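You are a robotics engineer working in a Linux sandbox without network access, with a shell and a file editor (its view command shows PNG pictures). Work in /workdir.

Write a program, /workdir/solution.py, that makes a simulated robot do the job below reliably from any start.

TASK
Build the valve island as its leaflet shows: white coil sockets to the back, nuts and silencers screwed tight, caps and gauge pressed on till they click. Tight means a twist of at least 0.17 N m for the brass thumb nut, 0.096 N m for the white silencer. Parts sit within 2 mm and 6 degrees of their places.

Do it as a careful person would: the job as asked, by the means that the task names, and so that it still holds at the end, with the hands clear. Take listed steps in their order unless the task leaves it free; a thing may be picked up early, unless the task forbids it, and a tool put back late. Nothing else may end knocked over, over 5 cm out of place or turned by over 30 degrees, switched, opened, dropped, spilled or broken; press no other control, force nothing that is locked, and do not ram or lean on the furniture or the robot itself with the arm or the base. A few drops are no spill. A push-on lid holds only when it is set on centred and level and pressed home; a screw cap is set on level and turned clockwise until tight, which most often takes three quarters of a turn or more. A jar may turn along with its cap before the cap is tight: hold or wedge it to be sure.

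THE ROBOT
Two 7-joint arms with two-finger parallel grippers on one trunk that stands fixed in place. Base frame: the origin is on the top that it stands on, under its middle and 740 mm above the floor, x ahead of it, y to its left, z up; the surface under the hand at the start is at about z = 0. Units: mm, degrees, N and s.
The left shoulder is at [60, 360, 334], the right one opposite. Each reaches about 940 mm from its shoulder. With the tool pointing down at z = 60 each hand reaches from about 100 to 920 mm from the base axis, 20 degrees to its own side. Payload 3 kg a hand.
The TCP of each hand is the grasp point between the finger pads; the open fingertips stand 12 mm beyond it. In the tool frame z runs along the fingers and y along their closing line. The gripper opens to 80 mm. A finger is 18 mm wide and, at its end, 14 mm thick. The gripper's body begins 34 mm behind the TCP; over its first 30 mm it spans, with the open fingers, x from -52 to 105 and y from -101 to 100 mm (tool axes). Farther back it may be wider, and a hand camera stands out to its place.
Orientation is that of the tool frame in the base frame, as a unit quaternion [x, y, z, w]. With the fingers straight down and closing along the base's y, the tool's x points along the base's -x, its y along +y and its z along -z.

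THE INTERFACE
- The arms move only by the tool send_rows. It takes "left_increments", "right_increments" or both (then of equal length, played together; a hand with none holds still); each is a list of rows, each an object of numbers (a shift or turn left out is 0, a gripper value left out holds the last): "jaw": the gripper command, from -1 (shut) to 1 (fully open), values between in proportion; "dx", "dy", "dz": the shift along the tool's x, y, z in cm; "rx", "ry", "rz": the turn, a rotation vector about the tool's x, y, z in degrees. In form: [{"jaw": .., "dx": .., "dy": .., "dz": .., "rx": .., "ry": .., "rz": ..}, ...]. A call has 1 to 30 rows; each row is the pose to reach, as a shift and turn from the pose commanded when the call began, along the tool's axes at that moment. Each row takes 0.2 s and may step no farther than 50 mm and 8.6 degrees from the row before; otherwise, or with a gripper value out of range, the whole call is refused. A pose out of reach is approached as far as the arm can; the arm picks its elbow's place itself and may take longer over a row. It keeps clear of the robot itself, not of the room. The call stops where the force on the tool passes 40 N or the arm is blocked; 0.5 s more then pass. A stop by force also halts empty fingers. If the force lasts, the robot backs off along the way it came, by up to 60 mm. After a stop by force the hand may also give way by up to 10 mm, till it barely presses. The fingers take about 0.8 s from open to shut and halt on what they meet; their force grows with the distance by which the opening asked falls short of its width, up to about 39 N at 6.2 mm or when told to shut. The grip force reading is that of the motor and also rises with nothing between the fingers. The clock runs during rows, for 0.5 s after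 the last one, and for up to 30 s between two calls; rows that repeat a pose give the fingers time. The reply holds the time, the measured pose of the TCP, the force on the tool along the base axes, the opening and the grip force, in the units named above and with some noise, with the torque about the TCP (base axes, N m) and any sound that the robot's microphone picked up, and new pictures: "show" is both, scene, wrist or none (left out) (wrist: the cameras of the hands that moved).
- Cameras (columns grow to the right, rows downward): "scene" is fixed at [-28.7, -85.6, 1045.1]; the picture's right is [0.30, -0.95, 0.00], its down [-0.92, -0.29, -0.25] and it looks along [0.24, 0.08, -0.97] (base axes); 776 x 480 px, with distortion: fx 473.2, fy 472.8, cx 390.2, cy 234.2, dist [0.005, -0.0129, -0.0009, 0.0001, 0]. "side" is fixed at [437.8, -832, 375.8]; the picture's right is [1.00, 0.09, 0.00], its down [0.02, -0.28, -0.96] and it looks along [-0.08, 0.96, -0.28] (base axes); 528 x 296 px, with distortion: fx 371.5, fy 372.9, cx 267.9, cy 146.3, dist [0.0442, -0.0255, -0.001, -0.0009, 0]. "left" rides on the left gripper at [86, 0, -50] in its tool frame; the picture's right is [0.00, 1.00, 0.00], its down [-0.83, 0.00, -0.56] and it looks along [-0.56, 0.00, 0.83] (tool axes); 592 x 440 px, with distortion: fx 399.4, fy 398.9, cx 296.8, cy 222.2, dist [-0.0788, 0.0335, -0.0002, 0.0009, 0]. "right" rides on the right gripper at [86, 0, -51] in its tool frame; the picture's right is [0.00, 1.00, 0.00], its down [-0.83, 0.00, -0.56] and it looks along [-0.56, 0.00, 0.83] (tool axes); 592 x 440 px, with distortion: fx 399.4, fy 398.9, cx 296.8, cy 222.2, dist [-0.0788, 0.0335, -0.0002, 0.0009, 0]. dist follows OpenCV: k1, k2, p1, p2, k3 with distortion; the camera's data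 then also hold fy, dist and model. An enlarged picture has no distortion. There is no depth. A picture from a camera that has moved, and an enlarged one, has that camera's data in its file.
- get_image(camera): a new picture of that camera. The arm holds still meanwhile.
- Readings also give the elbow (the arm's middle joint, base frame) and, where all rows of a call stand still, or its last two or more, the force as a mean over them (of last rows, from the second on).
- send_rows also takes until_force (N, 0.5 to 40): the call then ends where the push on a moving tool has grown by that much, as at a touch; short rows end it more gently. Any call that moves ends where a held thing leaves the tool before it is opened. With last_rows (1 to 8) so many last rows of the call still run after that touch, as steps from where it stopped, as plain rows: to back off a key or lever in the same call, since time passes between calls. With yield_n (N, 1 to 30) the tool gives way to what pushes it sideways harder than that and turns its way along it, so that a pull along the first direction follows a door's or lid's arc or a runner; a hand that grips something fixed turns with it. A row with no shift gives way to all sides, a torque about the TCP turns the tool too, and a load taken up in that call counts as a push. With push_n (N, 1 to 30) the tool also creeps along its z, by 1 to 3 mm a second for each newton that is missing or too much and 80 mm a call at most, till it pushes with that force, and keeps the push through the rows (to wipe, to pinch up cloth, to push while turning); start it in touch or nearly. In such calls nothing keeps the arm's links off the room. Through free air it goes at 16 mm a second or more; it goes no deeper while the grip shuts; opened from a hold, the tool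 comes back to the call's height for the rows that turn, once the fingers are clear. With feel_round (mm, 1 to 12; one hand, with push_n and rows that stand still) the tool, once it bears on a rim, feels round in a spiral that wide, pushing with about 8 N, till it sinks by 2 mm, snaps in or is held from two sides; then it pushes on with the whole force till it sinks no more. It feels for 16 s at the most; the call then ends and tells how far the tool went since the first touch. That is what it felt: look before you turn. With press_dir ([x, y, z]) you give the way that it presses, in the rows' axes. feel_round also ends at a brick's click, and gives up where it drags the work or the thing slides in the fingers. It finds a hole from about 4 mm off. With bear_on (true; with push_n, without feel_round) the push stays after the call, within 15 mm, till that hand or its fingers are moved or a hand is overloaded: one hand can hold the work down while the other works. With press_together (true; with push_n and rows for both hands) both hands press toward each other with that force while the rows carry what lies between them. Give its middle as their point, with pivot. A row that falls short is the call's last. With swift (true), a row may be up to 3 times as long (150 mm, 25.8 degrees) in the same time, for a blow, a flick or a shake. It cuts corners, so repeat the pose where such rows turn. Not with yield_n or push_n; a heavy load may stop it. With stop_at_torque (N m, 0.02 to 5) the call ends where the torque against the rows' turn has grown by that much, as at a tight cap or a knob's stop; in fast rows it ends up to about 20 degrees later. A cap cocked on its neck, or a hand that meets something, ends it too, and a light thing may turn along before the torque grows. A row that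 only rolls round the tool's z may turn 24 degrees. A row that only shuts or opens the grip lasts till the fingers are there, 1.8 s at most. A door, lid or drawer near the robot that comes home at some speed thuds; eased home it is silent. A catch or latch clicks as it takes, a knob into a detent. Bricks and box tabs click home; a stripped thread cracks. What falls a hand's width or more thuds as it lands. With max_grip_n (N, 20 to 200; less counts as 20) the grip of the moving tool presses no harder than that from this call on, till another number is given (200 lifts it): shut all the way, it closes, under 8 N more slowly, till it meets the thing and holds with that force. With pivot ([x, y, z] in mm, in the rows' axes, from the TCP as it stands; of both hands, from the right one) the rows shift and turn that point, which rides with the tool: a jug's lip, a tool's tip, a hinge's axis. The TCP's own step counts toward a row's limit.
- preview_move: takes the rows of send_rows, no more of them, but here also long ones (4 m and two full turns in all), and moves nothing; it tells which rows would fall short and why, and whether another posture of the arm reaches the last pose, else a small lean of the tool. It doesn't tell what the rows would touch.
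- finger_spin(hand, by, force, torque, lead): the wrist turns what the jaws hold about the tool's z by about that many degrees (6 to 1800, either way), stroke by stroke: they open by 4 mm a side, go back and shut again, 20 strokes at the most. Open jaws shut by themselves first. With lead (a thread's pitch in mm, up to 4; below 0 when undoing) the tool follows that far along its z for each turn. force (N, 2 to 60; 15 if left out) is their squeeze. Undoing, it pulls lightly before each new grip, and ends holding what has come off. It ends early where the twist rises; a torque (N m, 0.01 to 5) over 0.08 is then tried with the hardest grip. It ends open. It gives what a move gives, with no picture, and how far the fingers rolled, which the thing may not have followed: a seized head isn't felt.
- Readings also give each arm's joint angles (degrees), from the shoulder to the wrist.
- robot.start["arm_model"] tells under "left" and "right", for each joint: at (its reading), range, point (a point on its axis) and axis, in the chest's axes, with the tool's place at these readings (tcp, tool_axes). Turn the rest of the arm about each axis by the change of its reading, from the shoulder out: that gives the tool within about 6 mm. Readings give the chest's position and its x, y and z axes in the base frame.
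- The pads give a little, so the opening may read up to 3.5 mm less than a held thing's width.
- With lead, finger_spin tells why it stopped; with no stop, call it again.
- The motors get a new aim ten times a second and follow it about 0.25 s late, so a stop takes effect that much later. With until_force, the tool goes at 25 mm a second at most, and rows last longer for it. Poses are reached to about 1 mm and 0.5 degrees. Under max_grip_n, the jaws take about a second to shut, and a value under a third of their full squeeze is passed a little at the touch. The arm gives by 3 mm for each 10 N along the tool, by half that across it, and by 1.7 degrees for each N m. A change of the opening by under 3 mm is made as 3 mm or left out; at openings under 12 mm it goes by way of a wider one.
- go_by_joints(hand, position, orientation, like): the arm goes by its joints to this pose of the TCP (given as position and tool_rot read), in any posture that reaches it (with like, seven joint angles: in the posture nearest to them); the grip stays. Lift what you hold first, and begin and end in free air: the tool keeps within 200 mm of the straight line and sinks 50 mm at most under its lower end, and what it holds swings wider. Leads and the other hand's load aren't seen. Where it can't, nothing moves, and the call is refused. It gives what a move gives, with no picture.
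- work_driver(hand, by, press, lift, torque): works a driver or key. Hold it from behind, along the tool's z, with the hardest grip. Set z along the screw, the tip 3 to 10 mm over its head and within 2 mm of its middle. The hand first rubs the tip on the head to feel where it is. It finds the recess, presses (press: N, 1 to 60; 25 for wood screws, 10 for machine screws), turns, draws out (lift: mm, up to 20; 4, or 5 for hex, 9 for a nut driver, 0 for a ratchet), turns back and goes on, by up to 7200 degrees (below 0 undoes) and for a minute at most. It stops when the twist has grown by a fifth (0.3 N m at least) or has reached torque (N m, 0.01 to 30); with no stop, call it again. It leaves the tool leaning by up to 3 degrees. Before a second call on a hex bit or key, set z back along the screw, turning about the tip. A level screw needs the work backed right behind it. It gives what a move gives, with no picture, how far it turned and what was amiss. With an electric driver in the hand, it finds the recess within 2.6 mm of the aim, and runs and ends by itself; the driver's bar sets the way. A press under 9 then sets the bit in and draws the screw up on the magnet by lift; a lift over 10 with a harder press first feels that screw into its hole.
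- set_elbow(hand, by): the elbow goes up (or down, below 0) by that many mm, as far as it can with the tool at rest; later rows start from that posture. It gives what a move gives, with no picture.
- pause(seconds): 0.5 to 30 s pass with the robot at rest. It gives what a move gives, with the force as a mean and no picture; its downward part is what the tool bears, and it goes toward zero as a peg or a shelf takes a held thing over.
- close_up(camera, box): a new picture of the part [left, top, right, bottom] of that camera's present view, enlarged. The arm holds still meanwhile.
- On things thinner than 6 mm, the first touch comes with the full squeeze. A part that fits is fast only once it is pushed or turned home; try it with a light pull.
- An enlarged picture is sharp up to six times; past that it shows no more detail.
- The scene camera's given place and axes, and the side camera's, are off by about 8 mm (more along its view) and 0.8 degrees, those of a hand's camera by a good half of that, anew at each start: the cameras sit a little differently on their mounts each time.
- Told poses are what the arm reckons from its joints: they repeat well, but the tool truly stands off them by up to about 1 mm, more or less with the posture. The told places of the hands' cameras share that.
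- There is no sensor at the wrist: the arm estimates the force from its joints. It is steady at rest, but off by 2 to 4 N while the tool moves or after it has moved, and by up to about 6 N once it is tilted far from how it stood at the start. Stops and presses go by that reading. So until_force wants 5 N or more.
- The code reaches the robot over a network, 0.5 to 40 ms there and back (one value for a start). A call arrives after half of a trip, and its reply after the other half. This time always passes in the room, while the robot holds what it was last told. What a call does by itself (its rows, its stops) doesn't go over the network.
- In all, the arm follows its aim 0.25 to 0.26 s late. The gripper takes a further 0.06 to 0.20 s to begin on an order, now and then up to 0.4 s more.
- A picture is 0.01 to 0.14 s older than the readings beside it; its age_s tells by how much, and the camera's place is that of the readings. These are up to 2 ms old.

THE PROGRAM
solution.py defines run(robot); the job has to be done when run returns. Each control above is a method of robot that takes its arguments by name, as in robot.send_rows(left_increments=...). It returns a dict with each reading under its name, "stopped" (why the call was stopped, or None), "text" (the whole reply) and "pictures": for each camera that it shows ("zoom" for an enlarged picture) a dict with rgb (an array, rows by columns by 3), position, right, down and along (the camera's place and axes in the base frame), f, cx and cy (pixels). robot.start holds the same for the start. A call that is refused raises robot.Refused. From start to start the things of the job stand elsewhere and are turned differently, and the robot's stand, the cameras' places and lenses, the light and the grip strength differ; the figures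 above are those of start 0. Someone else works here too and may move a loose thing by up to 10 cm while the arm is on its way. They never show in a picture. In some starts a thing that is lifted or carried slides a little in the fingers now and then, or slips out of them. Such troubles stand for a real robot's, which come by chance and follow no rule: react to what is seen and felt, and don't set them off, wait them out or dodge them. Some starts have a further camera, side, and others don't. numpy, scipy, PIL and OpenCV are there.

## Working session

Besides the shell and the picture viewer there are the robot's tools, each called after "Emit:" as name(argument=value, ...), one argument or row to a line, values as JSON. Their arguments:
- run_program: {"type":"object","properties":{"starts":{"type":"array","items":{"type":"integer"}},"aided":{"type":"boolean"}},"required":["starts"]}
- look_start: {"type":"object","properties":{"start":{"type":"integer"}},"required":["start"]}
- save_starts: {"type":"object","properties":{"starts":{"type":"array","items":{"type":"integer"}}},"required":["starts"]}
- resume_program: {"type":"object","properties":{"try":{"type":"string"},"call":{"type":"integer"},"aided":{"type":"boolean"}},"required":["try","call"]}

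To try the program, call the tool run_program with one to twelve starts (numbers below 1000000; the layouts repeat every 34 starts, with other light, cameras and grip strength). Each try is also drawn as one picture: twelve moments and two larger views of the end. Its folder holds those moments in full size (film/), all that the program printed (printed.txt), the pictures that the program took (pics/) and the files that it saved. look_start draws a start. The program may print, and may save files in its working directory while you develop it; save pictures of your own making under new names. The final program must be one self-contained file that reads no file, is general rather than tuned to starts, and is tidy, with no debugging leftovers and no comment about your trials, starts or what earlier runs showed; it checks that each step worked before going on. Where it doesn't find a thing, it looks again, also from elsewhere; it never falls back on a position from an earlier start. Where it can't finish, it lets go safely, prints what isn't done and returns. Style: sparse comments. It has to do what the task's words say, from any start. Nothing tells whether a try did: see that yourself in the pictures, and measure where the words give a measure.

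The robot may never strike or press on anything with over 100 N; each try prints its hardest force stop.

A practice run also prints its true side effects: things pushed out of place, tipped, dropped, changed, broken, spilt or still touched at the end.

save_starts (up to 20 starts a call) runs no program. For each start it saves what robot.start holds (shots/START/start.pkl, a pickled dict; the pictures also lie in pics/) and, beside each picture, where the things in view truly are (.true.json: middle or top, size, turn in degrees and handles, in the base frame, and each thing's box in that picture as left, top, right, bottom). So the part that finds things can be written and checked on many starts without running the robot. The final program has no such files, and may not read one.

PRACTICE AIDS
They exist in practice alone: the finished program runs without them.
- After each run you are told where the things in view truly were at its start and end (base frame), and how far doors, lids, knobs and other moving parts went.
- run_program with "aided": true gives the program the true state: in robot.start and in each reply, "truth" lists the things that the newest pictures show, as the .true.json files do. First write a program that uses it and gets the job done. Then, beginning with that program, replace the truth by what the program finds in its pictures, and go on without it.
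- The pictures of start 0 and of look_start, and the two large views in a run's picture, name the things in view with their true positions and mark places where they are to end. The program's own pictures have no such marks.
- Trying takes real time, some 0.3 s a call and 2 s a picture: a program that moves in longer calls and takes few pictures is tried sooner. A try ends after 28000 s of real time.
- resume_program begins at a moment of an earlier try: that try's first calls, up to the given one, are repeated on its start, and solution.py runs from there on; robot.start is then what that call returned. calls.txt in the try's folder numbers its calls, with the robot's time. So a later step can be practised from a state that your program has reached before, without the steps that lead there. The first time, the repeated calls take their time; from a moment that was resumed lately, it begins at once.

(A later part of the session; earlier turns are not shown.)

```bash
cd /workdir; cat src/pa_plan.py
```

```text
# ---------------------------------------------------------------- ways to take a part and put it down

X, Y, Z = np.eye(3)
# Where the pads go: a point of the part, the closing line (None for any line across its axis), the width
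# there, and how far the fingertips pass the point. The part may shift as a rough hold closes on it.
Hold = namedtuple("Hold", "point line width depth rough", defaults=[False])
VALVE_HOLDS = [Hold((0, STEM_BACK, 48), None, 9, 10), Hold((0, 0, 18), Y, 52, 7), Hold((0, 0, 18), X, 22, 7)]
HOLDS = {
    "seal": [Hold((0, 0, 2.5), Y, 52, 4.5), Hold((0, 0, 2.5), X, 22, 4.5)],
    "blue valve": VALVE_HOLDS,
    "red valve": VALVE_HOLDS,
    "green valve": VALVE_HOLDS,
    "block": [Hold((0, 0, 21), Y, 52, 10), Hold((0, 0, 21), X, 22, 10)],
    "bar": [Hold((x, 0, 4), Y, 16, 3) for x in (8, -8, 17, -17)],
    "nut": [Hold((0, 0, 10), None, 24.5, 8), Hold((0, 0, 9), None, 24.5, 5.5), Hold((0, 0, 7.5), Z, 15, 8)],
    "coil": [Hold((0, 4.5, 18), Y, 33, 8), Hold((0, 0, 18), X, 22, 8)],
    "cap": [Hold((0, 0, 8), None, 18, 6.5), Hold((0, 0, 7), Z, 14, 6.5)],
    "silencer": [Hold((0, 0, 24), None, 18, 8), Hold((0, 0, 28), None, 18, 5.5), Hold((0, 0, 12), Z, 40, 6)],
    "gauge": [Hold((0, 0, 27), None, 40, 6)],
}
PITCHES, ASIDES = range(-50, 71, 10), (0, 4, -4, 8, -8, 16, -16)
TOUCH, LEAN = 9.0, 18.0


class Berth:
    """A place on a base for a part. The part meets its pins or its hole at the height entry over that place,
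    and may be let go up to drop too high; sweep is the turn that the wrist must be able to make there."""

    fastened = False

    def __init__(self, name, T, base, entry=0.0, drop=1.5, sweep=0.0):
        self.name, self.T, self.base, self.entry, self.drop, self.sweep = name, T, base, entry, drop, sweep
        self.most_slant = 2.5 if sweep else 82

    def suits(self, part, T):
        """Whether the hand can bring the part here after taking it at T."""
        return tilt_of(self.T @ inv(part.T) @ T @ DOWN) <= self.most_slant

    def goals(self, held):
        """The poses that all count as this place, each with a cost, as far as the fingers close level there."""
        period, line = KINDS[self.name].period, (self.T @ inv(held))[:3, 1]
        if abs(line[2]) > 0.3:
            return []
        yaws = np.arange(0, 360, period)
        if period == ROUND:
            yaws = np.arange(0, 360, 15) + yaw_of(self.T) - line_yaw(line)
        return [(0.0, pose(self.T[:3, 3], (turn("z", yaw) @ self.T)[:3, :3])) for yaw in yaws]

    def has(self, part):
        """Whether the part stands in this place already, home or not."""
        off = part.T[:3, 3] - self.T[:3, 3]
        return np.hypot(*off[:2]) < 2.5 and -3 < off[2] < self.entry + 1 and tilt_of(part.T) < 6

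    def has_room(self, room, goal):
        return True

    def settled(self, goal):
        return goal

    def seat(self, worker, hand, T, stance):
        """Brings the load down to where it is let go; T is the tool's pose with the load at home."""
        height = worker.peck(hand, T, self.entry, stance.lift or -0.5, TOUCH)
        if height is not None and height > stance.lift + 2:
            worker.feel(hand, 10)
            height = (worker.rig.tool(hand) - T)[2, 3]
        return height is not None and height < max(self.entry - 4, stance.lift + 2)

    def fasten(self, worker, hand, part, T, stance):
        pass


class Rest:
    """A free spot where a part is to lie with its axis tilt degrees off the vertical, and toward heading if that
    is given. It may be let go a little short of that tilt, and then settles. The hand cannot lean far close to
    the table, so a part that is being turned over may be let go higher."""

    base, sweep, most_slant, fastened = None, 0.0, 82, False

    def __init__(self, part, spot, tilt, heading=None):
        self.name, self.spot, self.tilt, self.heading = part.name, spot, tilt, heading
        self.drop = 15 if abs(tilt - tilt_of(part.T)) > 30 else 7 if part.name in ("seal", "bar") else 4

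    def suits(self, part, T):
        return bool(self.pitches(inv(T) @ part.T))

    def pitches(self, held):
        """Pairs of a pitch of the tool and of how far the part is from its tilt with it, the nearest first."""
        pitches = np.arange(-55, 76, 5)
        upward = np.sin(np.radians(pitches)) * held[0, 2] - np.cos(np.radians(pitches)) * held[2, 2]
        off = abs(np.degrees(np.arccos(upward.clip(-1, 1))) - self.tilt)
        return [(pitches[i], off[i]) for i in np.argsort(off + abs(pitches) / 100)[:9] if off[i] < LEAN]

    def lay(self, R):
        shape = SHAPES[self.name]
        return resting(shape, shift(*self.spot) @ pose(rot=R[:3, :3]) @ shift(*-shape.middle), self.spot[2])

    def goals(self, held):
        out = []
        for pitch, off in self.pitches(held):
            R = DOWN @ turn("y", pitch) @ held
            yaws = range(0, 360, 45) if self.heading is None else [self.heading - heading_of(R)]
            out += [(0.7 * off, self.lay(turn("z", yaw) @ R)) for yaw in yaws]
        return out

    def has_room(self, room, goal):
        return room.tree.query(apply(goal, SHAPES[self.name].cloud[::3]), distance_upper_bound=9)[0].min() > 8

    def settled(self, goal):
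        axis = np.cross(UP, goal[:3, 2])
        return self.lay(twist(np.r_[0, 0, 0, unit(axis) * (self.tilt - tilt_of(goal))]) @ goal)

    def has(self, part):
        return False


class Stance:
    """A pose of the tool at a part, with the opening that has most room there and the arm's postures."""

    def __init__(self, T, lift, opening, cost):
        self.T, self.lift, self.opening, self.cost = T, lift, opening, cost
        self.q = self.high = self.q_high = self.spare = self.granted = None


# The effort is what of the cost goes to taking the part.
Plan = namedtuple("Plan", "hand part hold pick berth goal place effort cost")


def grip_pose(point, yaw, pitch, depth):
    return shift(*point) @ turn("z", yaw) @ DOWN @ turn("y", pitch) @ shift(z=depth - 12)


def stands_round(part):
    return KINDS[part.name].period == ROUND and abs(part.T[2, 2]) > 0.995


class Planner:
    def __init__(self, room):
        self.room, self.failed, self.shifted, self.cleared = room, [], [], []
        self.memo, self.need, self.asks = {}, 0.9, True

    def forget(self):
        self.memo, self.need = {}, 0.9

    def start_afresh(self):
        self.failed, self.shifted, self.room.barred = [], [], []

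    @contextmanager
    def supposing(self, gone, come=()):
        room, things, memo = self.room, self.room.things, self.memo
        room.replace(gone, come)
        self.forget()
        try:
            yield
        finally:
            room.things, self.memo = things, memo
            room.update()

    def closings(self, part):
        """Rows of cost, hold and the tool's yaw, for all the ways to close the fingers level on the part."""
        axis = part.T[:3, 2]
        for rank, hold in enumerate(HOLDS[part.name]):
            if hold.line is None and abs(axis[2]) > 0.995:
                yaws = yaw_of(self.room.island if stands_round(part) else part.T) + np.arange(0, 360, 15)
            else:
                line = unit(np.cross(axis, UP)) if hold.line is None else part.T[:3, :3] @ hold.line
                yaws = line_yaw(line) + np.array([0, 180]) if abs(line[2]) < 0.3 else ()
            yield from ((2.0 * rank, hold, yaw) for yaw in yaws)

    def rough_closings(self, part):
        """The same askew or off centre, which will do to get the part out of a corner."""
        cloud = apply(part.T, part.shape.cloud)
        for cost, hold, yaw in self.closings(part):
            skews = (0,) if hold.line is None and abs(part.T[2, 2]) > 0.995 else (0, 15, -15, 30, -30)
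            for skew, aside in itertools.product(skews, (0, 4, -4) if stands_round(part) else ASIDES):
                frame = shift(*apply(part.T, hold.point)) @ turn("z", yaw + skew) @ shift(aside)
                x, y, z = apply(inv(frame), cloud).T
                y = y[(abs(x) < 9) & (z > -hold.depth)]
                if len(y) and 8 < np.ptp(y) < 66:
                    point = apply(inv(part.T) @ frame, (0, (y.min() + y.max()) / 2, 0))
                    rough = hold._replace(point=point, width=round(np.ptp(y)), rough=True)
                    yield cost + abs(skew) / 6 + abs(aside) / 2, rough, yaw + skew

    def grips(self, part, rough=False):
        """Rows of cost, hold and tool pose, the cheapest first."""
        out = [(cost + abs(pitch) / 5, hold, grip_pose(apply(part.T, hold.point), yaw, pitch, hold.depth))
               for cost, hold, yaw in (self.rough_closings if rough else self.closings)(part) for pitch in PITCHES]
        return sorted(out, key=lambda grip: grip[0])

    def clearance(self, T, width, most):
        """A stance at T, or up to most above it, if the hand has room there."""
        room = self.room
        for lift in np.arange(0, most + 0.1, 1.0):
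            at = shift(z=lift) @ T
            fingers, body, floor = room.hand_gaps(at, width + 5)
            short = self.need - min(fingers, floor, body - 3)
            if short <= 0:
                break
            if lift + short > most:
                return None
        else:
            return None
        sides = []
        for spare in (14, 9, 5):
            if room.hand_gaps(at, width + spare)[0] >= self.need:
                sides.append((min(room.hand_gaps(shift(z=3) @ at, width + spare)[0], spare / 2), width + spare))
        side, opening = max(sides)
        cost = 12 * np.exp(-side / 1.5) + 6 * np.exp(-body / 6) + 0.4 * lift + 0.5 * max(lift - 5, 0) ** 2
        return Stance(at, lift, opening, cost)

    def stance(self, hand, T, width, most, load=None, sweep=0.0):
        """The same, if this arm also gets there from above with that load."""
        key = (T.round(1) + 0.0).tobytes(), width, most, sweep
        if key not in self.memo:
            self.memo[key] = self.clearance(T, width, most)
        if (hand, key) not in self.memo:
            self.memo[hand, key] = self.memo[key] and self.posture(hand, copy.copy(self.memo[key]), load, sweep)
        return self.memo[hand, key]

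    def posture(self, hand, stance, load, sweep):
        room, arm, T = self.room, self.room.rig.arms[hand], stance.T
        failures = [F for h, F in self.failed if h == hand and alike(F, T, 20, 25)]
        if sum(alike(F, T, 8, 6) for F in failures) > 1:
            return None
        for angle in np.linspace(0, sweep, int(sweep / 15) + 1)[1:]:
            fingers, body, _ = room.hand_gaps(T @ turn("z", angle), stance.opening)
            if min(fingers, body - 3) < self.need:
                return None
        q, cost, spare = room.postures(hand, T, 0, stance.opening)
        if sweep and len(q):
            ends = q + sweep * np.eye(7)[6] * np.sign(arm.axes[6] @ arm.tool[:3, 2])
            middle, last = (np.min(room.arm_gaps(hand, p, stance.opening), 0) for p in ((q + ends) / 2, ends))
            keep = (arm.slack(ends) > 8) & (np.minimum(middle, last) > 0)
            q, cost, spare = q[keep], (cost + 8 * np.exp(-np.minimum(middle, last).clip(0) / 12))[keep], spare[keep]
        if not len(q):
            return None
        best = np.argmin(cost)
        _, stance.high, stance.q_high, tight = room.way_up(hand, q[best], T, stance.opening, load)
        stance.q, stance.spare = q[best], min(spare[best], tight)
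        if stance.spare < -DOUBT:
            return None
        stance.cost += cost[best] + 6 * np.exp(-(stance.spare + DOUBT) / 6) + 9 * len(failures)
        return stance

    def granted(self, hand, stance):
        """Close to its own parts the robot has the last word on what is in reach."""
        if stance.granted is None:
            stance.granted = not self.asks or stance.spare > 2 * DOUBT or all(
                self.room.allows(hand, T) for T in (stance.T, shift(z=45) @ stance.T, stance.high))
        return stance.granted

    def put(self, hand, held, width, berth, limit=np.inf):
        """The cheapest way under that limit to bring a part that is so held to the berth: cost, goal and stance."""
        best, load = (limit, None, None), (Thing(berth.name, None), held)
        for cost, goal in berth.goals(held):
            T = goal @ inv(held)
            slant = tilt_of(T @ DOWN)
            cost += slant / 8
            if slant <= berth.most_slant and cost + 1 < best[0] and berth.has_room(self.room, goal):
                stance = self.stance(hand, T, width, berth.drop, load, berth.sweep)
                if stance and cost + stance.cost < best[0] and self.granted(hand, stance):
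                    best = (cost + stance.cost, goal, stance)
        return best

    def put_held(self, hand, held, width, berth):
        """The same for a part that is in the hand already, if need be with no room to spare."""
        for self.need, self.asks in ((0.9, True), (-0.8, True), (-0.8, False)):
            self.memo = {}
            _, goal, stance = self.put(hand, held, width, berth)
            if stance:
                return goal, stance
        raise Trouble(f"no way to set the {berth.name} down")

    def plan(self, part, berth, rough=False):
        """The cheapest way to take the part to the berth in one move, if there is any."""
        best, least = None, np.inf
        in_place = berth.fastened and berth.has(part)
        for base, hold, T in self.grips(part, rough):
            if least < base + 4:
                break
            for hand in HANDS if berth.suits(part, T) else ():
                pick = self.stance(hand, T, hold.width, 3.0 if rough else 5.0, None, berth.sweep * in_place)
                if pick and (effort := base + pick.cost) < least and self.granted(hand, pick):
                    cost, goal, place = (0, part.T, pick) if in_place else \
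                        self.put(hand, inv(pick.T) @ part.T, hold.width, berth, least - effort)
                    if place and (cost := cost + effort + np.abs(place.q - pick.q).max() / 60) < least:
                        best, least = Plan(hand, part, hold, pick, berth, goal, place, effort, cost), cost
        return best

    def free_spots(self, part):
        """Points of the bench with room all round, in easy reach, the best first."""
        room = self.room
        spots = np.array([(x, y, room.table) for x in range(200, 521, 20) for y in range(-420, 561, 20)], float)
        local = apply(inv(room.island), spots)
        spots = spots[(abs(local[:, 0]) < 380) & (local[:, 1] < 160)]
        flat = np.vstack([apply(t.T, t.shape.cloud)[:, :2] for t in room.others(part)])
        free = cKDTree(flat).query(spots[:, :2])[0] - min(part.shape.radius, 40)
        merit = np.minimum(free, 70) - np.linalg.norm((spots - (400, room.island[1, 3] / 2, 0)) * (2, 1, 0), axis=1) / 12
        out = []
        for i in np.argsort(-merit):
            if free[i] > 15 and all(np.linalg.norm(spots[i] - p) > 90 for p in out):
                out.append(spots[i])
        return out[:6]

    def stands(self, part, berth=None):
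        """Where the part can be stood upright to be taken anew."""
        room, name = self.room, part.name
        stands = [Berth(name, T, None) for T in room.slots if name == "seal"]
        # One of the holder's end holes is too narrow for a silencer.
        for holder, x in itertools.product(room.named("holder"), HOLDER_HOLES):
            if name == "gauge" or (name == "silencer" and x == 0):
                T = holder.T @ shift(x, 0, 15) @ IN_HOLDER[name]
                stands.append(Berth(name, T, holder, 10 if name == "gauge" else 8, 2))
        if name == "silencer" and berth:
            stands.append(Berth(name, shift(z=berth.loose) @ berth.T, berth.base, berth.entry - berth.loose, 0))
        stands = [stand for stand in stands if not stand.has(part) and not any(
            overlap(Thing(name, stand.T), t) for t in room.others(stand.base, part) if t.name in KINDS)]
        return stands if name in IN_HOLDER else stands + [Rest(part, spot, 0) for spot in self.free_spots(part)[:4]]

    def beds(self, part, tilt):
        """Where the part can be laid with that tilt, those with the most room along its axis first."""
        tree = cKDTree(np.vstack([apply(t.T, t.shape.cloud)[:, :2] for t in self.room.others(part)]))
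        ranked = []
        for spot, heading in itertools.product(self.free_spots(part), range(0, 360, 30)):
            lane = apply(shift(*spot) @ turn("z", heading), np.linspace((-40, 0, 0), (120, 0, 0), 9))
            merit = min(tree.query(lane[:, :2])[0].min(), 50) + min(lane[2:, 0].min() - 300, 0) / 5
            ranked.append((merit + 6 * np.cos(np.radians(heading - 225)), Rest(part, spot, tilt, heading)))
        return [rest for _, rest in sorted(ranked, key=lambda r: -r[0])[:30]]

    def rests(self, part):
        """Where the part can be put the way it lies."""
        if tilt_of(part.T) < 20:
            return [Rest(part, spot, 0) for spot in self.free_spots(part)[:4] if part.name != "silencer"]
        return self.beds(part, round(tilt_of(part.T)))[:12]

    def leads_on(self, plan, way, goal):
        """What that way to the goal gives once the plan has been carried out."""
        there = Thing(plan.part.name, plan.berth.settled(plan.goal))
        with self.supposing([plan.part], [there]):
            return way(there, goal)

    def upright(self, part, berth):
        """A move to the berth, or else to where the part stands ready for it."""
        if plan := self.plan(part, berth):
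            return plan
        plans = filter(None, (self.plan(part, stand) for stand in self.stands(part, berth)))
        if part.name in IN_HOLDER:
            return min(plans, key=lambda plan: plan.cost, default=None)
        return next((plan for plan in plans if self.leads_on(plan, self.plan, berth)), None)

    def lay_down(self, part, berth):
        """A move that lays a fallen part on its side where it can be stood up from."""
        fallback, flipped = None, tilt_of(part.T) > 120
        for bed in self.beds(part, 90 if flipped else round(tilt_of(part.T))):
            if plan := self.plan(part, bed):
                if self.leads_on(plan, self.upright, berth):
                    return plan
                if fallback is None and (flipped or np.linalg.norm(bed.spot - part.centre) > 60):
                    fallback = plan
        return fallback

    def approach(self, part, berth):
        """The next of the moves that take the part to the berth."""
        plan = self.upright(part, berth)
        if plan is None and tilt_of(part.T) >= 20:
            plan = self.lay_down(part, berth)
        if plan is None and tilt_of(part.T) > 120:
            plans = itertools.islice(self.removals(part, [False]), 3)
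            plan = next((plan for plan in plans if self.leads_on(plan, self.lay_down, berth)), None)
        return plan

    def removals(self, part, grips=(False, True)):
        """Moves that take the part to a free spot, those with a rough grip last."""
        for rough in grips:
            if any(self.stance(hand, T, hold.width, 3.0 if rough else 5.0)
                   for _, hold, T in self.grips(part, rough) for hand in HANDS):
                yield from filter(None, (self.plan(part, rest, rough) for rest in self.rests(part)))

    def dislodge(self, part, berth):
        """A move that gets the part out of a corner where it cannot be gripped well."""
        return next((plan for plan in self.removals(part, [True]) if self.leads_on(plan, self.approach, berth)), None)

    def make_room(self, part, berth):
        """A move that takes away a loose thing that is in the way at the part or at the berth."""
        def distance(thing):
            return min(np.linalg.norm(thing.centre - part.centre), np.linalg.norm(thing.centre - berth.T[:3, 3]) + 40)

        near = [t for t in self.room.others(part, *self.shifted) if t.loose and t.name in HOLDS and distance(t) < 130]
        near = sorted((t for t in near if t.name not in ("seal", "bar")), key=distance)[:5]
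        for count in range(1, len(near) + 1):
            with self.supposing(near[:count]):
                helps = self.approach(part, berth) or self.dislodge(part, berth)
            for thing in reversed(near[:count]) if helps else ():
                for plan in self.removals(thing):
                    if distance(Thing(thing.name, plan.goal)) > distance(thing) + 30:
                        self.shifted.append(thing)
                        return plan
        return None

    def next_move(self, parts, berth):
        parts = sorted(parts, key=lambda t: tilt_of(t.T))
        for self.asks, ways in ((True, [self.approach, self.dislodge, self.make_room]), (False, [self.approach])):
            self.forget()
            plans = [plan for part in parts if (plan := self.plan(part, berth))]
            if plans:
                return min(plans, key=lambda plan: plan.cost - 100 * berth.has(plan.part))
            for way, part in itertools.product(ways, parts):
                if not part.attached and (plan := way(part, berth)):
                    return plan
        return None

    def foresee(self, part, steps):
        """The first move for the part if it is left for the last berth of its kind among these steps."""
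        last = max(i for i, step in enumerate(steps) if step.name == part.name)
        used = {step.name for step in steps[:last]} - {part.name}
        come = [Thing(step.name, step.T) for step in steps[:last] if not alike(step.T, steps[last].T, 1, 1)]
        for thing in come:
            thing.fitted = True
        with self.supposing([t for t in self.room.things if t.loose and t.name in used], come):
            return self.approach(part, steps[last])

    def clearing_move(self, steps):
        """A move that takes a part away from the island before that grows so tall that the hand cannot get at it."""
        room, wanted = self.room, {step.name for step in steps[1:]} - {"seal"}
        self.asks = True
        self.forget()
        for part in [t for t in room.things if t.loose and t.name in wanted]:
            u, v, _ = abs(apply(inv(room.island), part.centre))
            if u > 260 or v > 170 or any(t is part and alike(T, part.T, 5, 180) for t, T in self.cleared):
                continue
            later, movable = self.foresee(part, steps), False
            for plan in itertools.islice(self.removals(part, [False] if later else [False, True]), 4):
                movable = True
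                if later and later.effort < plan.effort + 6:
                    break
                if (then := self.leads_on(plan, self.foresee, steps)) and not (later and later.effort < then.effort + 6):
                    return plan
            if later or movable:
                self.cleared.append((part, part.T))
        return None
```

```bash
cd /workdir; cat src/pb_work.py src/pc_job.py
```

```text
# ---------------------------------------------------------------- handling the parts

PECKS = [(0, 0), (1.3, 0), (-1.3, 0), (0, 1.3), (0, -1.3), (2.6, 0), (-2.6, 0), (3.9, 0), (-3.9, 0)]


class Worker:
    def __init__(self, finder):
        self.finder, self.room, self.rig = finder, finder.room, finder.rig
        self.planner, self.hold, self.source = Planner(self.room), None, None

    def rise(self, hand, least=0.0):
        rig, T, opening, load = self.rig, self.rig.tool(hand), self.rig.opening(hand), self.room.loads[hand]
        if apply(T, bounds(opening, load)[:, BOX_CORNERS])[..., 2].min() < self.room.table + 125:
            start, high, _, _ = self.room.way_up(hand, rig.joints(hand), T, opening, load, max(least, 3))
            rig.back_off(hand, shift(z=3) @ T, start, high)

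    def lower(self, hand, *goals, force=TOUCH, step=2.5):
        """Goes gently through the goals; gives how far above the last one the tool was stopped.
        As the force is only an estimate, a touch counts once it has come twice in the same place."""
        height = np.inf
        for _ in range(5):
            stopped = self.rig.glide(hand, *goals, step=step, until_force=force)["stopped"] or ""
            T = self.rig.tool(hand)
            before, height = height, (T - goals[-1])[2, 3]
            if "as was asked" not in stopped or before - height < 0.7 or height < 0.3:
                break
            goals = [goal for goal in goals if goal[2, 3] < T[2, 3]]
        return height

    def feel(self, hand, force):
        """Feels round for the way in, and pushes down with that force."""
        down = -self.rig.tool(hand)[2, :3]
        self.rig.call("send_rows", **{hand + "_increments": [{"dz": 0.0}] * 3}, push_n=force, feel_round=4,
                      press_dir=down.tolist())

    def peck(self, hand, T, entry, depth, force):
        """Lowers the tool to depth over T, and a little aside as long as the load stays on the rim, at entry.
        Gives the height over T at which it has gone in, or None."""
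        axes, heights = turn("z", line_yaw(T[:3, 1]))[:3, :3], []

        def dip(x, y):
            at = shift(*axes @ (x, y, 0)) @ T
            if heights:
                top = max(heights) + 3
                self.rig.glide(hand, shift(z=top - heights[-1]) @ self.rig.tool(hand), shift(z=top) @ at, step=4)
            heights.append(self.lower(hand, shift(z=depth) @ at, force=force, step=1.5) + depth)
            self.check_load(hand)

        for x, y in PECKS:
            dip(x, y)
            if heights[-1] < entry - 1.7 or heights[-1] < max(heights) - 2.5:
                return heights[-1]
            if min(heights) > entry + 5:
                return None
        dip(*PECKS[np.argmin(heights) if np.ptp(heights) > 1.5 else 0])
        return heights[-1] if heights[-1] < max(heights) - 2.5 else None

    def go_over(self, hand, stance, height=45.0):
        """Brings the tool to that height over the stance."""
        rig, room, above = self.rig, self.room, shift(z=height) @ stance.T
        room.park(other(hand))
        try:
            room.travel(hand, stance.q_high, stance.high)
            self.check_load(hand)
            if not rig.can_glide(hand, above, stance.T):
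                if (q := room.follow(hand, stance.q, above, rig.opening(hand))) is not None:
                    room.travel(hand, q, above)
                if not rig.can_glide(hand, above, stance.T):
                    raise Trouble("the arm cannot go down there")
        except Trouble:
            self.check_load(hand)
            self.planner.failed += [(hand, stance.T)] * 2
            raise
        return above

    def grips_load(self, hand):
        width = self.hold.width
        return (0.5 * width if self.hold.rough else width - 4.5) < self.rig.opening(hand) < width + 2.5

    def check_load(self, hand):
        load = self.room.loads[hand]
        if load and self.rig.opening(hand) < 2.5:
            part, self.room.loads[hand] = load[0], None
            part.T = self.rig.tool(hand) @ load[1]
            self.finder.lost.append(part)
            raise Trouble(f"the {part.name} slipped out of the fingers")

    def grip(self, plan):
        rig, room, hand, part, stance = self.rig, self.room, plan.hand, plan.part, plan.pick
        self.hold, before = plan.hold, part.T
        rig.jaws(hand, stance.opening)
        rig.glide(hand, self.go_over(hand, stance) @ shift(z=-30))
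        self.finder.confirm(rig.look(hand), part)
        T = part.T @ inv(before) @ stance.T
        if stands_round(part):
            T = shift(*(part.T - before)[:3, 3]) @ stance.T
        self.planner.need = 0.0
        fresh = self.planner.clearance(T, plan.hold.width, 1.0)
        try:
            if fresh is None:
                raise Trouble(f"no room for the fingers at the {part.name}")
            if fresh.opening != stance.opening:
                rig.jaws(hand, fresh.opening)
            if self.lower(hand, shift(z=40) @ fresh.T, fresh.T) > 2:
                raise Trouble(f"the hand met something at the {part.name}")
            rig.jaws(hand, 0)
            if not self.grips_load(hand):
                rig.jaws(hand, max(fresh.opening, rig.opening(hand) + 6))
                raise Trouble(f"the {part.name} was not gripped")
        except Trouble:
            self.planner.failed.append((hand, T))
            raise
        held = inv(rig.tool(hand)) @ part.T
        held[1, 3] -= apply(held, plan.hold.point)[1]
        room.loads[hand], self.source = (part, held), copy.copy(stance)
        self.source.T, self.source.opening = rig.tool(hand), fresh.opening
        room.replace([part], [])

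    def aim(self, hand, berth, goal):
        """Looks at load and berth together; gives the tool's pose with the load at goal, and a stance for it
        unless the load has shifted too far in the fingers."""
        part, before = self.room.loads[hand]
        view = self.rig.look(hand)
        held, _ = self.finder.in_hand(view, part, before, self.hold)
        self.room.loads[hand] = (part, held)
        T = self.finder.drift(view, berth, [(part.shape, view.tool @ held)]) @ goal @ inv(held)
        for self.planner.need in (0.9, -0.8) if alike(inv(held), inv(before), 9, 12) else ():
            if stance := self.planner.clearance(goal @ inv(held), self.hold.width, berth.drop + 1):
                return T, stance
        return T, None

    def descend(self, hand, stance, height=0.0):
        """Brings the load to that height over the stance, the last part of the way by feel."""
        self.rig.glide(hand, self.go_over(hand, stance, max(45, height + 30)))
        self.lower(hand, shift(z=height) @ stance.T, step=5)
        self.check_load(hand)

    def unload(self, hand, T):
        """From now on the load counts as a thing that lies at T."""
        part = self.room.loads[hand][0]
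        part.T, self.room.loads[hand] = T, None
        self.room.replace([], [part])

    def withdraw(self, hand, opening):
        self.rig.jaws(hand, opening)
        above = shift(z=45) @ self.rig.tool(hand)
        self.rig.back_off(hand, above, above @ shift(z=-30), step=12)

    def set_down(self, hand, stance, T):
        self.descend(hand, stance)
        self.unload(hand, T)
        self.withdraw(hand, stance.opening)

    def put_plan(self, hand, berth):
        self.rise(hand, 45)
        self.check_load(hand)
        return self.planner.put_held(hand, self.room.loads[hand][1], self.hold.width, berth)

    def insert(self, hand, berth):
        """Brings the load into the berth; gives its pose at home, the tool's pose with it there, and the stance."""
        for _ in range(3):
            goal, planned = self.put_plan(hand, berth)
            self.descend(hand, planned, berth.entry + 12 - planned.lift)
            T, stance = self.aim(hand, berth, goal)
            if stance:
                self.lower(hand, shift(z=berth.entry + 3) @ T)
                if berth.seat(self, hand, T, stance):
                    return goal, shift(*(self.rig.tool(hand) - T)[:2, 3]) @ T, stance
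                self.planner.failed.append((hand, T))
        raise Trouble(f"the {berth.name} does not go in")

    def verify(self, hand, part, berth):
        """Makes sure by eye that the part sits at home."""
        views = [self.rig.look(hand)]
        seen = self.finder.at_berth(views[0], part, berth)
        if seen.score < 0.33:
            self.rise(hand)
            if view := self.finder.close_look(part.centre):
                views.append(view)
                seen = max(seen, self.finder.at_berth(view, part, berth), key=lambda t: t.score)
        if seen.score < 0.33 and not part.attached:
            askew = self.finder.askew(views, part, berth.entry)
            if self.finder.convincing(askew):
                seen = askew
            elif seen.score < 0.25:
                self.finder.lose(part)
                raise Trouble(f"the {part.name} did not stay in its place")
        off = untwist(inv(part.T) @ seen.T)
        off[2], off[5] = max(off[2], 0), off[5] * (KINDS[part.name].period != ROUND)
        if self.finder.convincing(seen) and (np.linalg.norm(off[:3]) > 1.9 or np.linalg.norm(off[3:]) > 5):
            part.doubts += 1
            if part.doubts < 3:
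                part.T = shift(z=off[2]) @ part.T if part.attached else seen.T
                self.room.update()
                raise Trouble(f"the {part.name} is not home")
            print(f"The {part.name} may not be quite home.")
        return off, seen.score

    def move(self, plan):
        hand, part, berth = plan.hand, plan.part, plan.berth
        self.grip(plan)
        if plan.place is plan.pick:
            goal, stance = pose(berth.T[:3, 3], part.T[:3, :3]), self.source
            T = shift(z=(goal - part.T)[2, 3]) @ stance.T
        elif berth.base is None:
            goal, stance = self.put_plan(hand, berth)
            self.set_down(hand, stance, berth.settled(goal))
            if plan.hold.rough or stance.lift > 7:
                self.finder.lose(part)
            return
        else:
            goal, T, stance = self.insert(hand, berth)
        self.unload(hand, goal)
        part.steady = True
        try:
            berth.fasten(self, hand, part, T, stance)
        finally:
            self.withdraw(hand, stance.opening)
        self.verify(hand, part, berth)

    def put_back(self, hand):
        """Sets the load down where it was taken, or failing that on a free spot, or on whatever is under it."""
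        part, held = self.room.loads[hand]
        rests = [None] if alike(self.source.T @ held, part.T, 3, 5) else []
        rests += [Rest(part, spot, round(tilt_of(part.T))) for spot in self.planner.free_spots(part)[:3]]
        for rest in rests:
            try:
                self.rise(hand, 45)
                goal, stance = self.put_plan(hand, rest) if rest else (part.T, self.source)
                self.set_down(hand, stance, rest.settled(goal) if rest else goal)
            except Trouble as trouble:
                print(f"Putting the {part.name} down: {trouble}")
            if self.room.loads[hand] is None:
                return
        T = self.rig.tool(hand)
        self.lower(hand, shift(z=self.room.table - T[2, 3]) @ T, force=6)
        self.unload(hand, self.rig.tool(hand) @ held)
        self.finder.lose(part)
        self.withdraw(hand, self.hold.width + 12)

    def clear_hands(self):
        for hand in HANDS:
            if self.room.loads[hand]:
                self.put_back(hand)
            self.rise(hand)

    def clear_way(self, steps):
        """Takes away the parts that the next steps would shut in."""
        for _ in range(8):
            try:
                self.clear_hands()
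                self.finder.find_lost()
                if (plan := self.planner.clearing_move(steps)) is None:
                    return
                self.move(plan)
            except Trouble as trouble:
                print(f"Clearing the way: {trouble}")

    def fit_part(self, berth):
        """Gets a part of the berth's kind home in it, in as many moves and tries as that takes."""
        second_looks = 2
        for _ in range(24):
            try:
                self.clear_hands()
                self.finder.find_lost()
                parts = self.room.named(berth.name)
                parts = ([t for t in parts if t.attached and berth.has(t)] or [t for t in parts if t.loose]
                         or [self.finder.search(berth.name)])
                if parts[0] is None:
                    print(f"No {berth.name} was found.")
                    return False
                plan = self.planner.next_move(parts, berth)
                if plan is None:
                    if (second_looks := second_looks - 1) < 0:
                        return False
                    self.planner.start_afresh()
                    for part in parts:
                        if not part.attached:
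                            self.finder.lose(part)
                    raise Trouble("the hands cannot get at it")
                self.move(plan)
                if plan.berth is berth:
                    plan.part.fitted = True
                    return True
            except Trouble as trouble:
                print(f"{berth.name}: {trouble}")
        return False


# ---------------------------------------------------------------- the job

class PressFit(Berth):
    fastened = True

    def seat(self, worker, hand, T, stance):
        worker.rig.sounds.clear()
        return worker.peck(hand, T, self.entry, -4, 6) is not None

    def fasten(self, worker, hand, part, T, stance):
        """Presses till it clicks: first in the grip, then with the shut fingers on its top."""
        rig = worker.rig

        def press(*forces):
            for force in (*forces, None):
                if any(word in sound for sound in rig.sounds for word in ("snap", "click")):
                    rig.sounds.clear()
                    return True
                if force:
                    rig.glide(hand, shift(z=-20) @ rig.tool(hand), step=1.2, until_force=force)
            return False

        part.attached = press(22, 34, 34)
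        if not part.attached:
            rig.jaws(hand, stance.opening)
            top = apply(self.T, part.shape.corners)[:, 2].max()
            above = pose((*self.T[:2, 3], top + 34), rig.tool(hand)[:3, :3])
            rig.glide(hand, pose((*T[:2, 3], top + 34), above[:3, :3]), above, step=10)
            rig.jaws(hand, 0)
            worker.lower(hand, shift(z=-24) @ above, force=6)
            part.attached = press(36)
            rig.back_off(hand, above, step=10)
        if not part.attached:
            raise Trouble(f"the {self.name} did not click")


class Thread(Berth):
    """The part drops in as far as loose over its place before the thread takes. It is turned by stroke degrees
    at a time, in a grip of that squeeze."""

    fastened, pitch = True, 1.0

    def __init__(self, name, T, base, entry, loose, stroke, squeeze, torque):
        super().__init__(name, T, base, entry, 0.0, min(stroke, 90))
        self.loose, self.stroke, self.squeeze, self.torque = loose, stroke, squeeze, torque

    def seat(self, worker, hand, T, stance):
        return worker.peck(hand, T, self.entry, 0, 6) is not None

    def spin(self, rig, hand, T, by):
        """Turns the part; gives how far, and whether the twist was reached."""
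        start = rig.tool(hand)
        reply = rig.call("finger_spin", hand=hand, by=by, force=self.squeeze, torque=self.torque, lead=self.pitch)
        if reply["stopped"] and "twist" not in reply["stopped"]:
            raise Trouble(f"the {self.name} could not be turned ({reply['stopped']})")
        end = rig.tool(hand)
        height = np.clip((end - T)[2, 3], 0, self.loose + 1)
        rig.glide(hand, pose(T[:3, 3] + height * UP, (start if by <= self.sweep else end)[:3, :3]))
        return reply["fingers rolled"], bool(reply["stopped"])

    def fasten(self, worker, hand, part, T, stance):
        """Turns till the twist is there twice running."""
        part.attached, turned, was_tight = True, 0.0, False
        while turned < 360 * (self.loose / self.pitch + 3):
            rolled, tight = self.spin(worker.rig, hand, T, 60 if was_tight else self.stroke)
            if tight and was_tight:
                return
            turned, was_tight = turned + max(rolled, 30), tight
        raise Trouble(f"the {self.name} does not get tight")


class FirstNut(Thread):
    """Stops just clear of the bar: tightened alone, the nut would tip the bar up over the nearest valve."""

    def fasten(self, worker, hand, part, T, stance):
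        rig, bar = worker.rig, None

        def at(height, u=0.0):
            return pose(T[:3, 3] + height * UP + u * self.T[:3, 0], rig.tool(hand)[:3, :3])

        def touch(u):
            rig.glide(hand, at(32, u), step=12)
            height = worker.lower(hand, at(-6, u), force=6, step=1.5)
            rig.back_off(hand, at(32, u), step=12)
            return height

        gap = 0.0 if part.attached else min((rig.tool(hand) - T)[2, 3], self.loose + 0.5) - 1.5
        part.attached = True
        for _ in range(5):
            by = 360 * (gap - 0.5) / self.pitch
            while by > 30:
                rolled, tight = self.spin(rig, hand, T, min(by, self.stroke))
                by = 0 if tight else by - max(rolled, 30)
            rig.jaws(hand, stance.opening)
            rig.glide(hand, at(32), step=12)
            rig.jaws(hand, 0)
            bar = touch(54) if bar is None else bar
            gap = touch(0) - bar - part.shape.corners[:, 2].max()
            if gap < 1.1:
                return
            rig.jaws(hand, stance.opening)
            worker.lower(hand, at(gap), step=5)
        raise Trouble("the nut does not go down its stud")


def leaflet_steps(room):
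    island, base = room.island, room.named("manifold")[0]

    def at(u, v, z):
        return island @ shift(u, v, z), base

    valves = dict(zip(("blue valve", "red valve", "block", "green valve"), STATIONS))
    stems = [u for name, u in valves.items() if name != "block"]
    steps = [Berth("seal", *at(u, 0, 0), entry=12, drop=7) for u in STATIONS]
    # The block has no stem to take it by, so it goes in while its neighbours' stems are not yet in the way.
    steps += [Berth(name, *at(valves[name], 0, 5), entry=7) for name in sorted(valves, key="block".__ne__)]
    steps += [Berth("bar", *at(0, STUDS[0][1], 37), entry=18.5, drop=3)]
    steps += [kind("nut", *at(*STUDS[side], 45), entry=10.5, loose=6.5, stroke=540, squeeze=40, torque=0.24)
              for kind, side in ((FirstNut, 0), (Thread, 1), (Thread, 0))]
    steps += [Berth("coil", *at(u, STEM_BACK, 37), entry=37, drop=3) for u in stems]
    steps += [PressFit("cap", *at(u, STEM_BACK, 65), entry=9, drop=0) for u in stems]
    steps += [Thread("silencer", *at(*port, 0), entry=8, loose=4, stroke=60, squeeze=25, torque=0.135)
              for port in EXHAUSTS]
    return steps + [PressFit("gauge", *at(*GAUGE_PORT, -10), entry=10, drop=0)]


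def run(robot):
    room = Room(Rig(robot))
    survey = Survey(room)
    worker, steps = Worker(Finder(survey)), None
    try:
        survey.explore()
        worker.finder.take_stock()
        steps = leaflet_steps(room)
        while steps:
            worker.clear_way(steps)
            if not worker.fit_part(steps[0]):
                break
            steps.pop(0)
    except Trouble as trouble:
        print(f"Stopped: {trouble}")
    try:
        worker.clear_hands()
        for hand in HANDS:
            room.park(hand)
    except Trouble as trouble:
        print(f"The hands could not be parked: {trouble}")
    if steps is None or steps:
        print("Not done:", "everything" if steps is None else ", ".join(step.name for step in steps))
```

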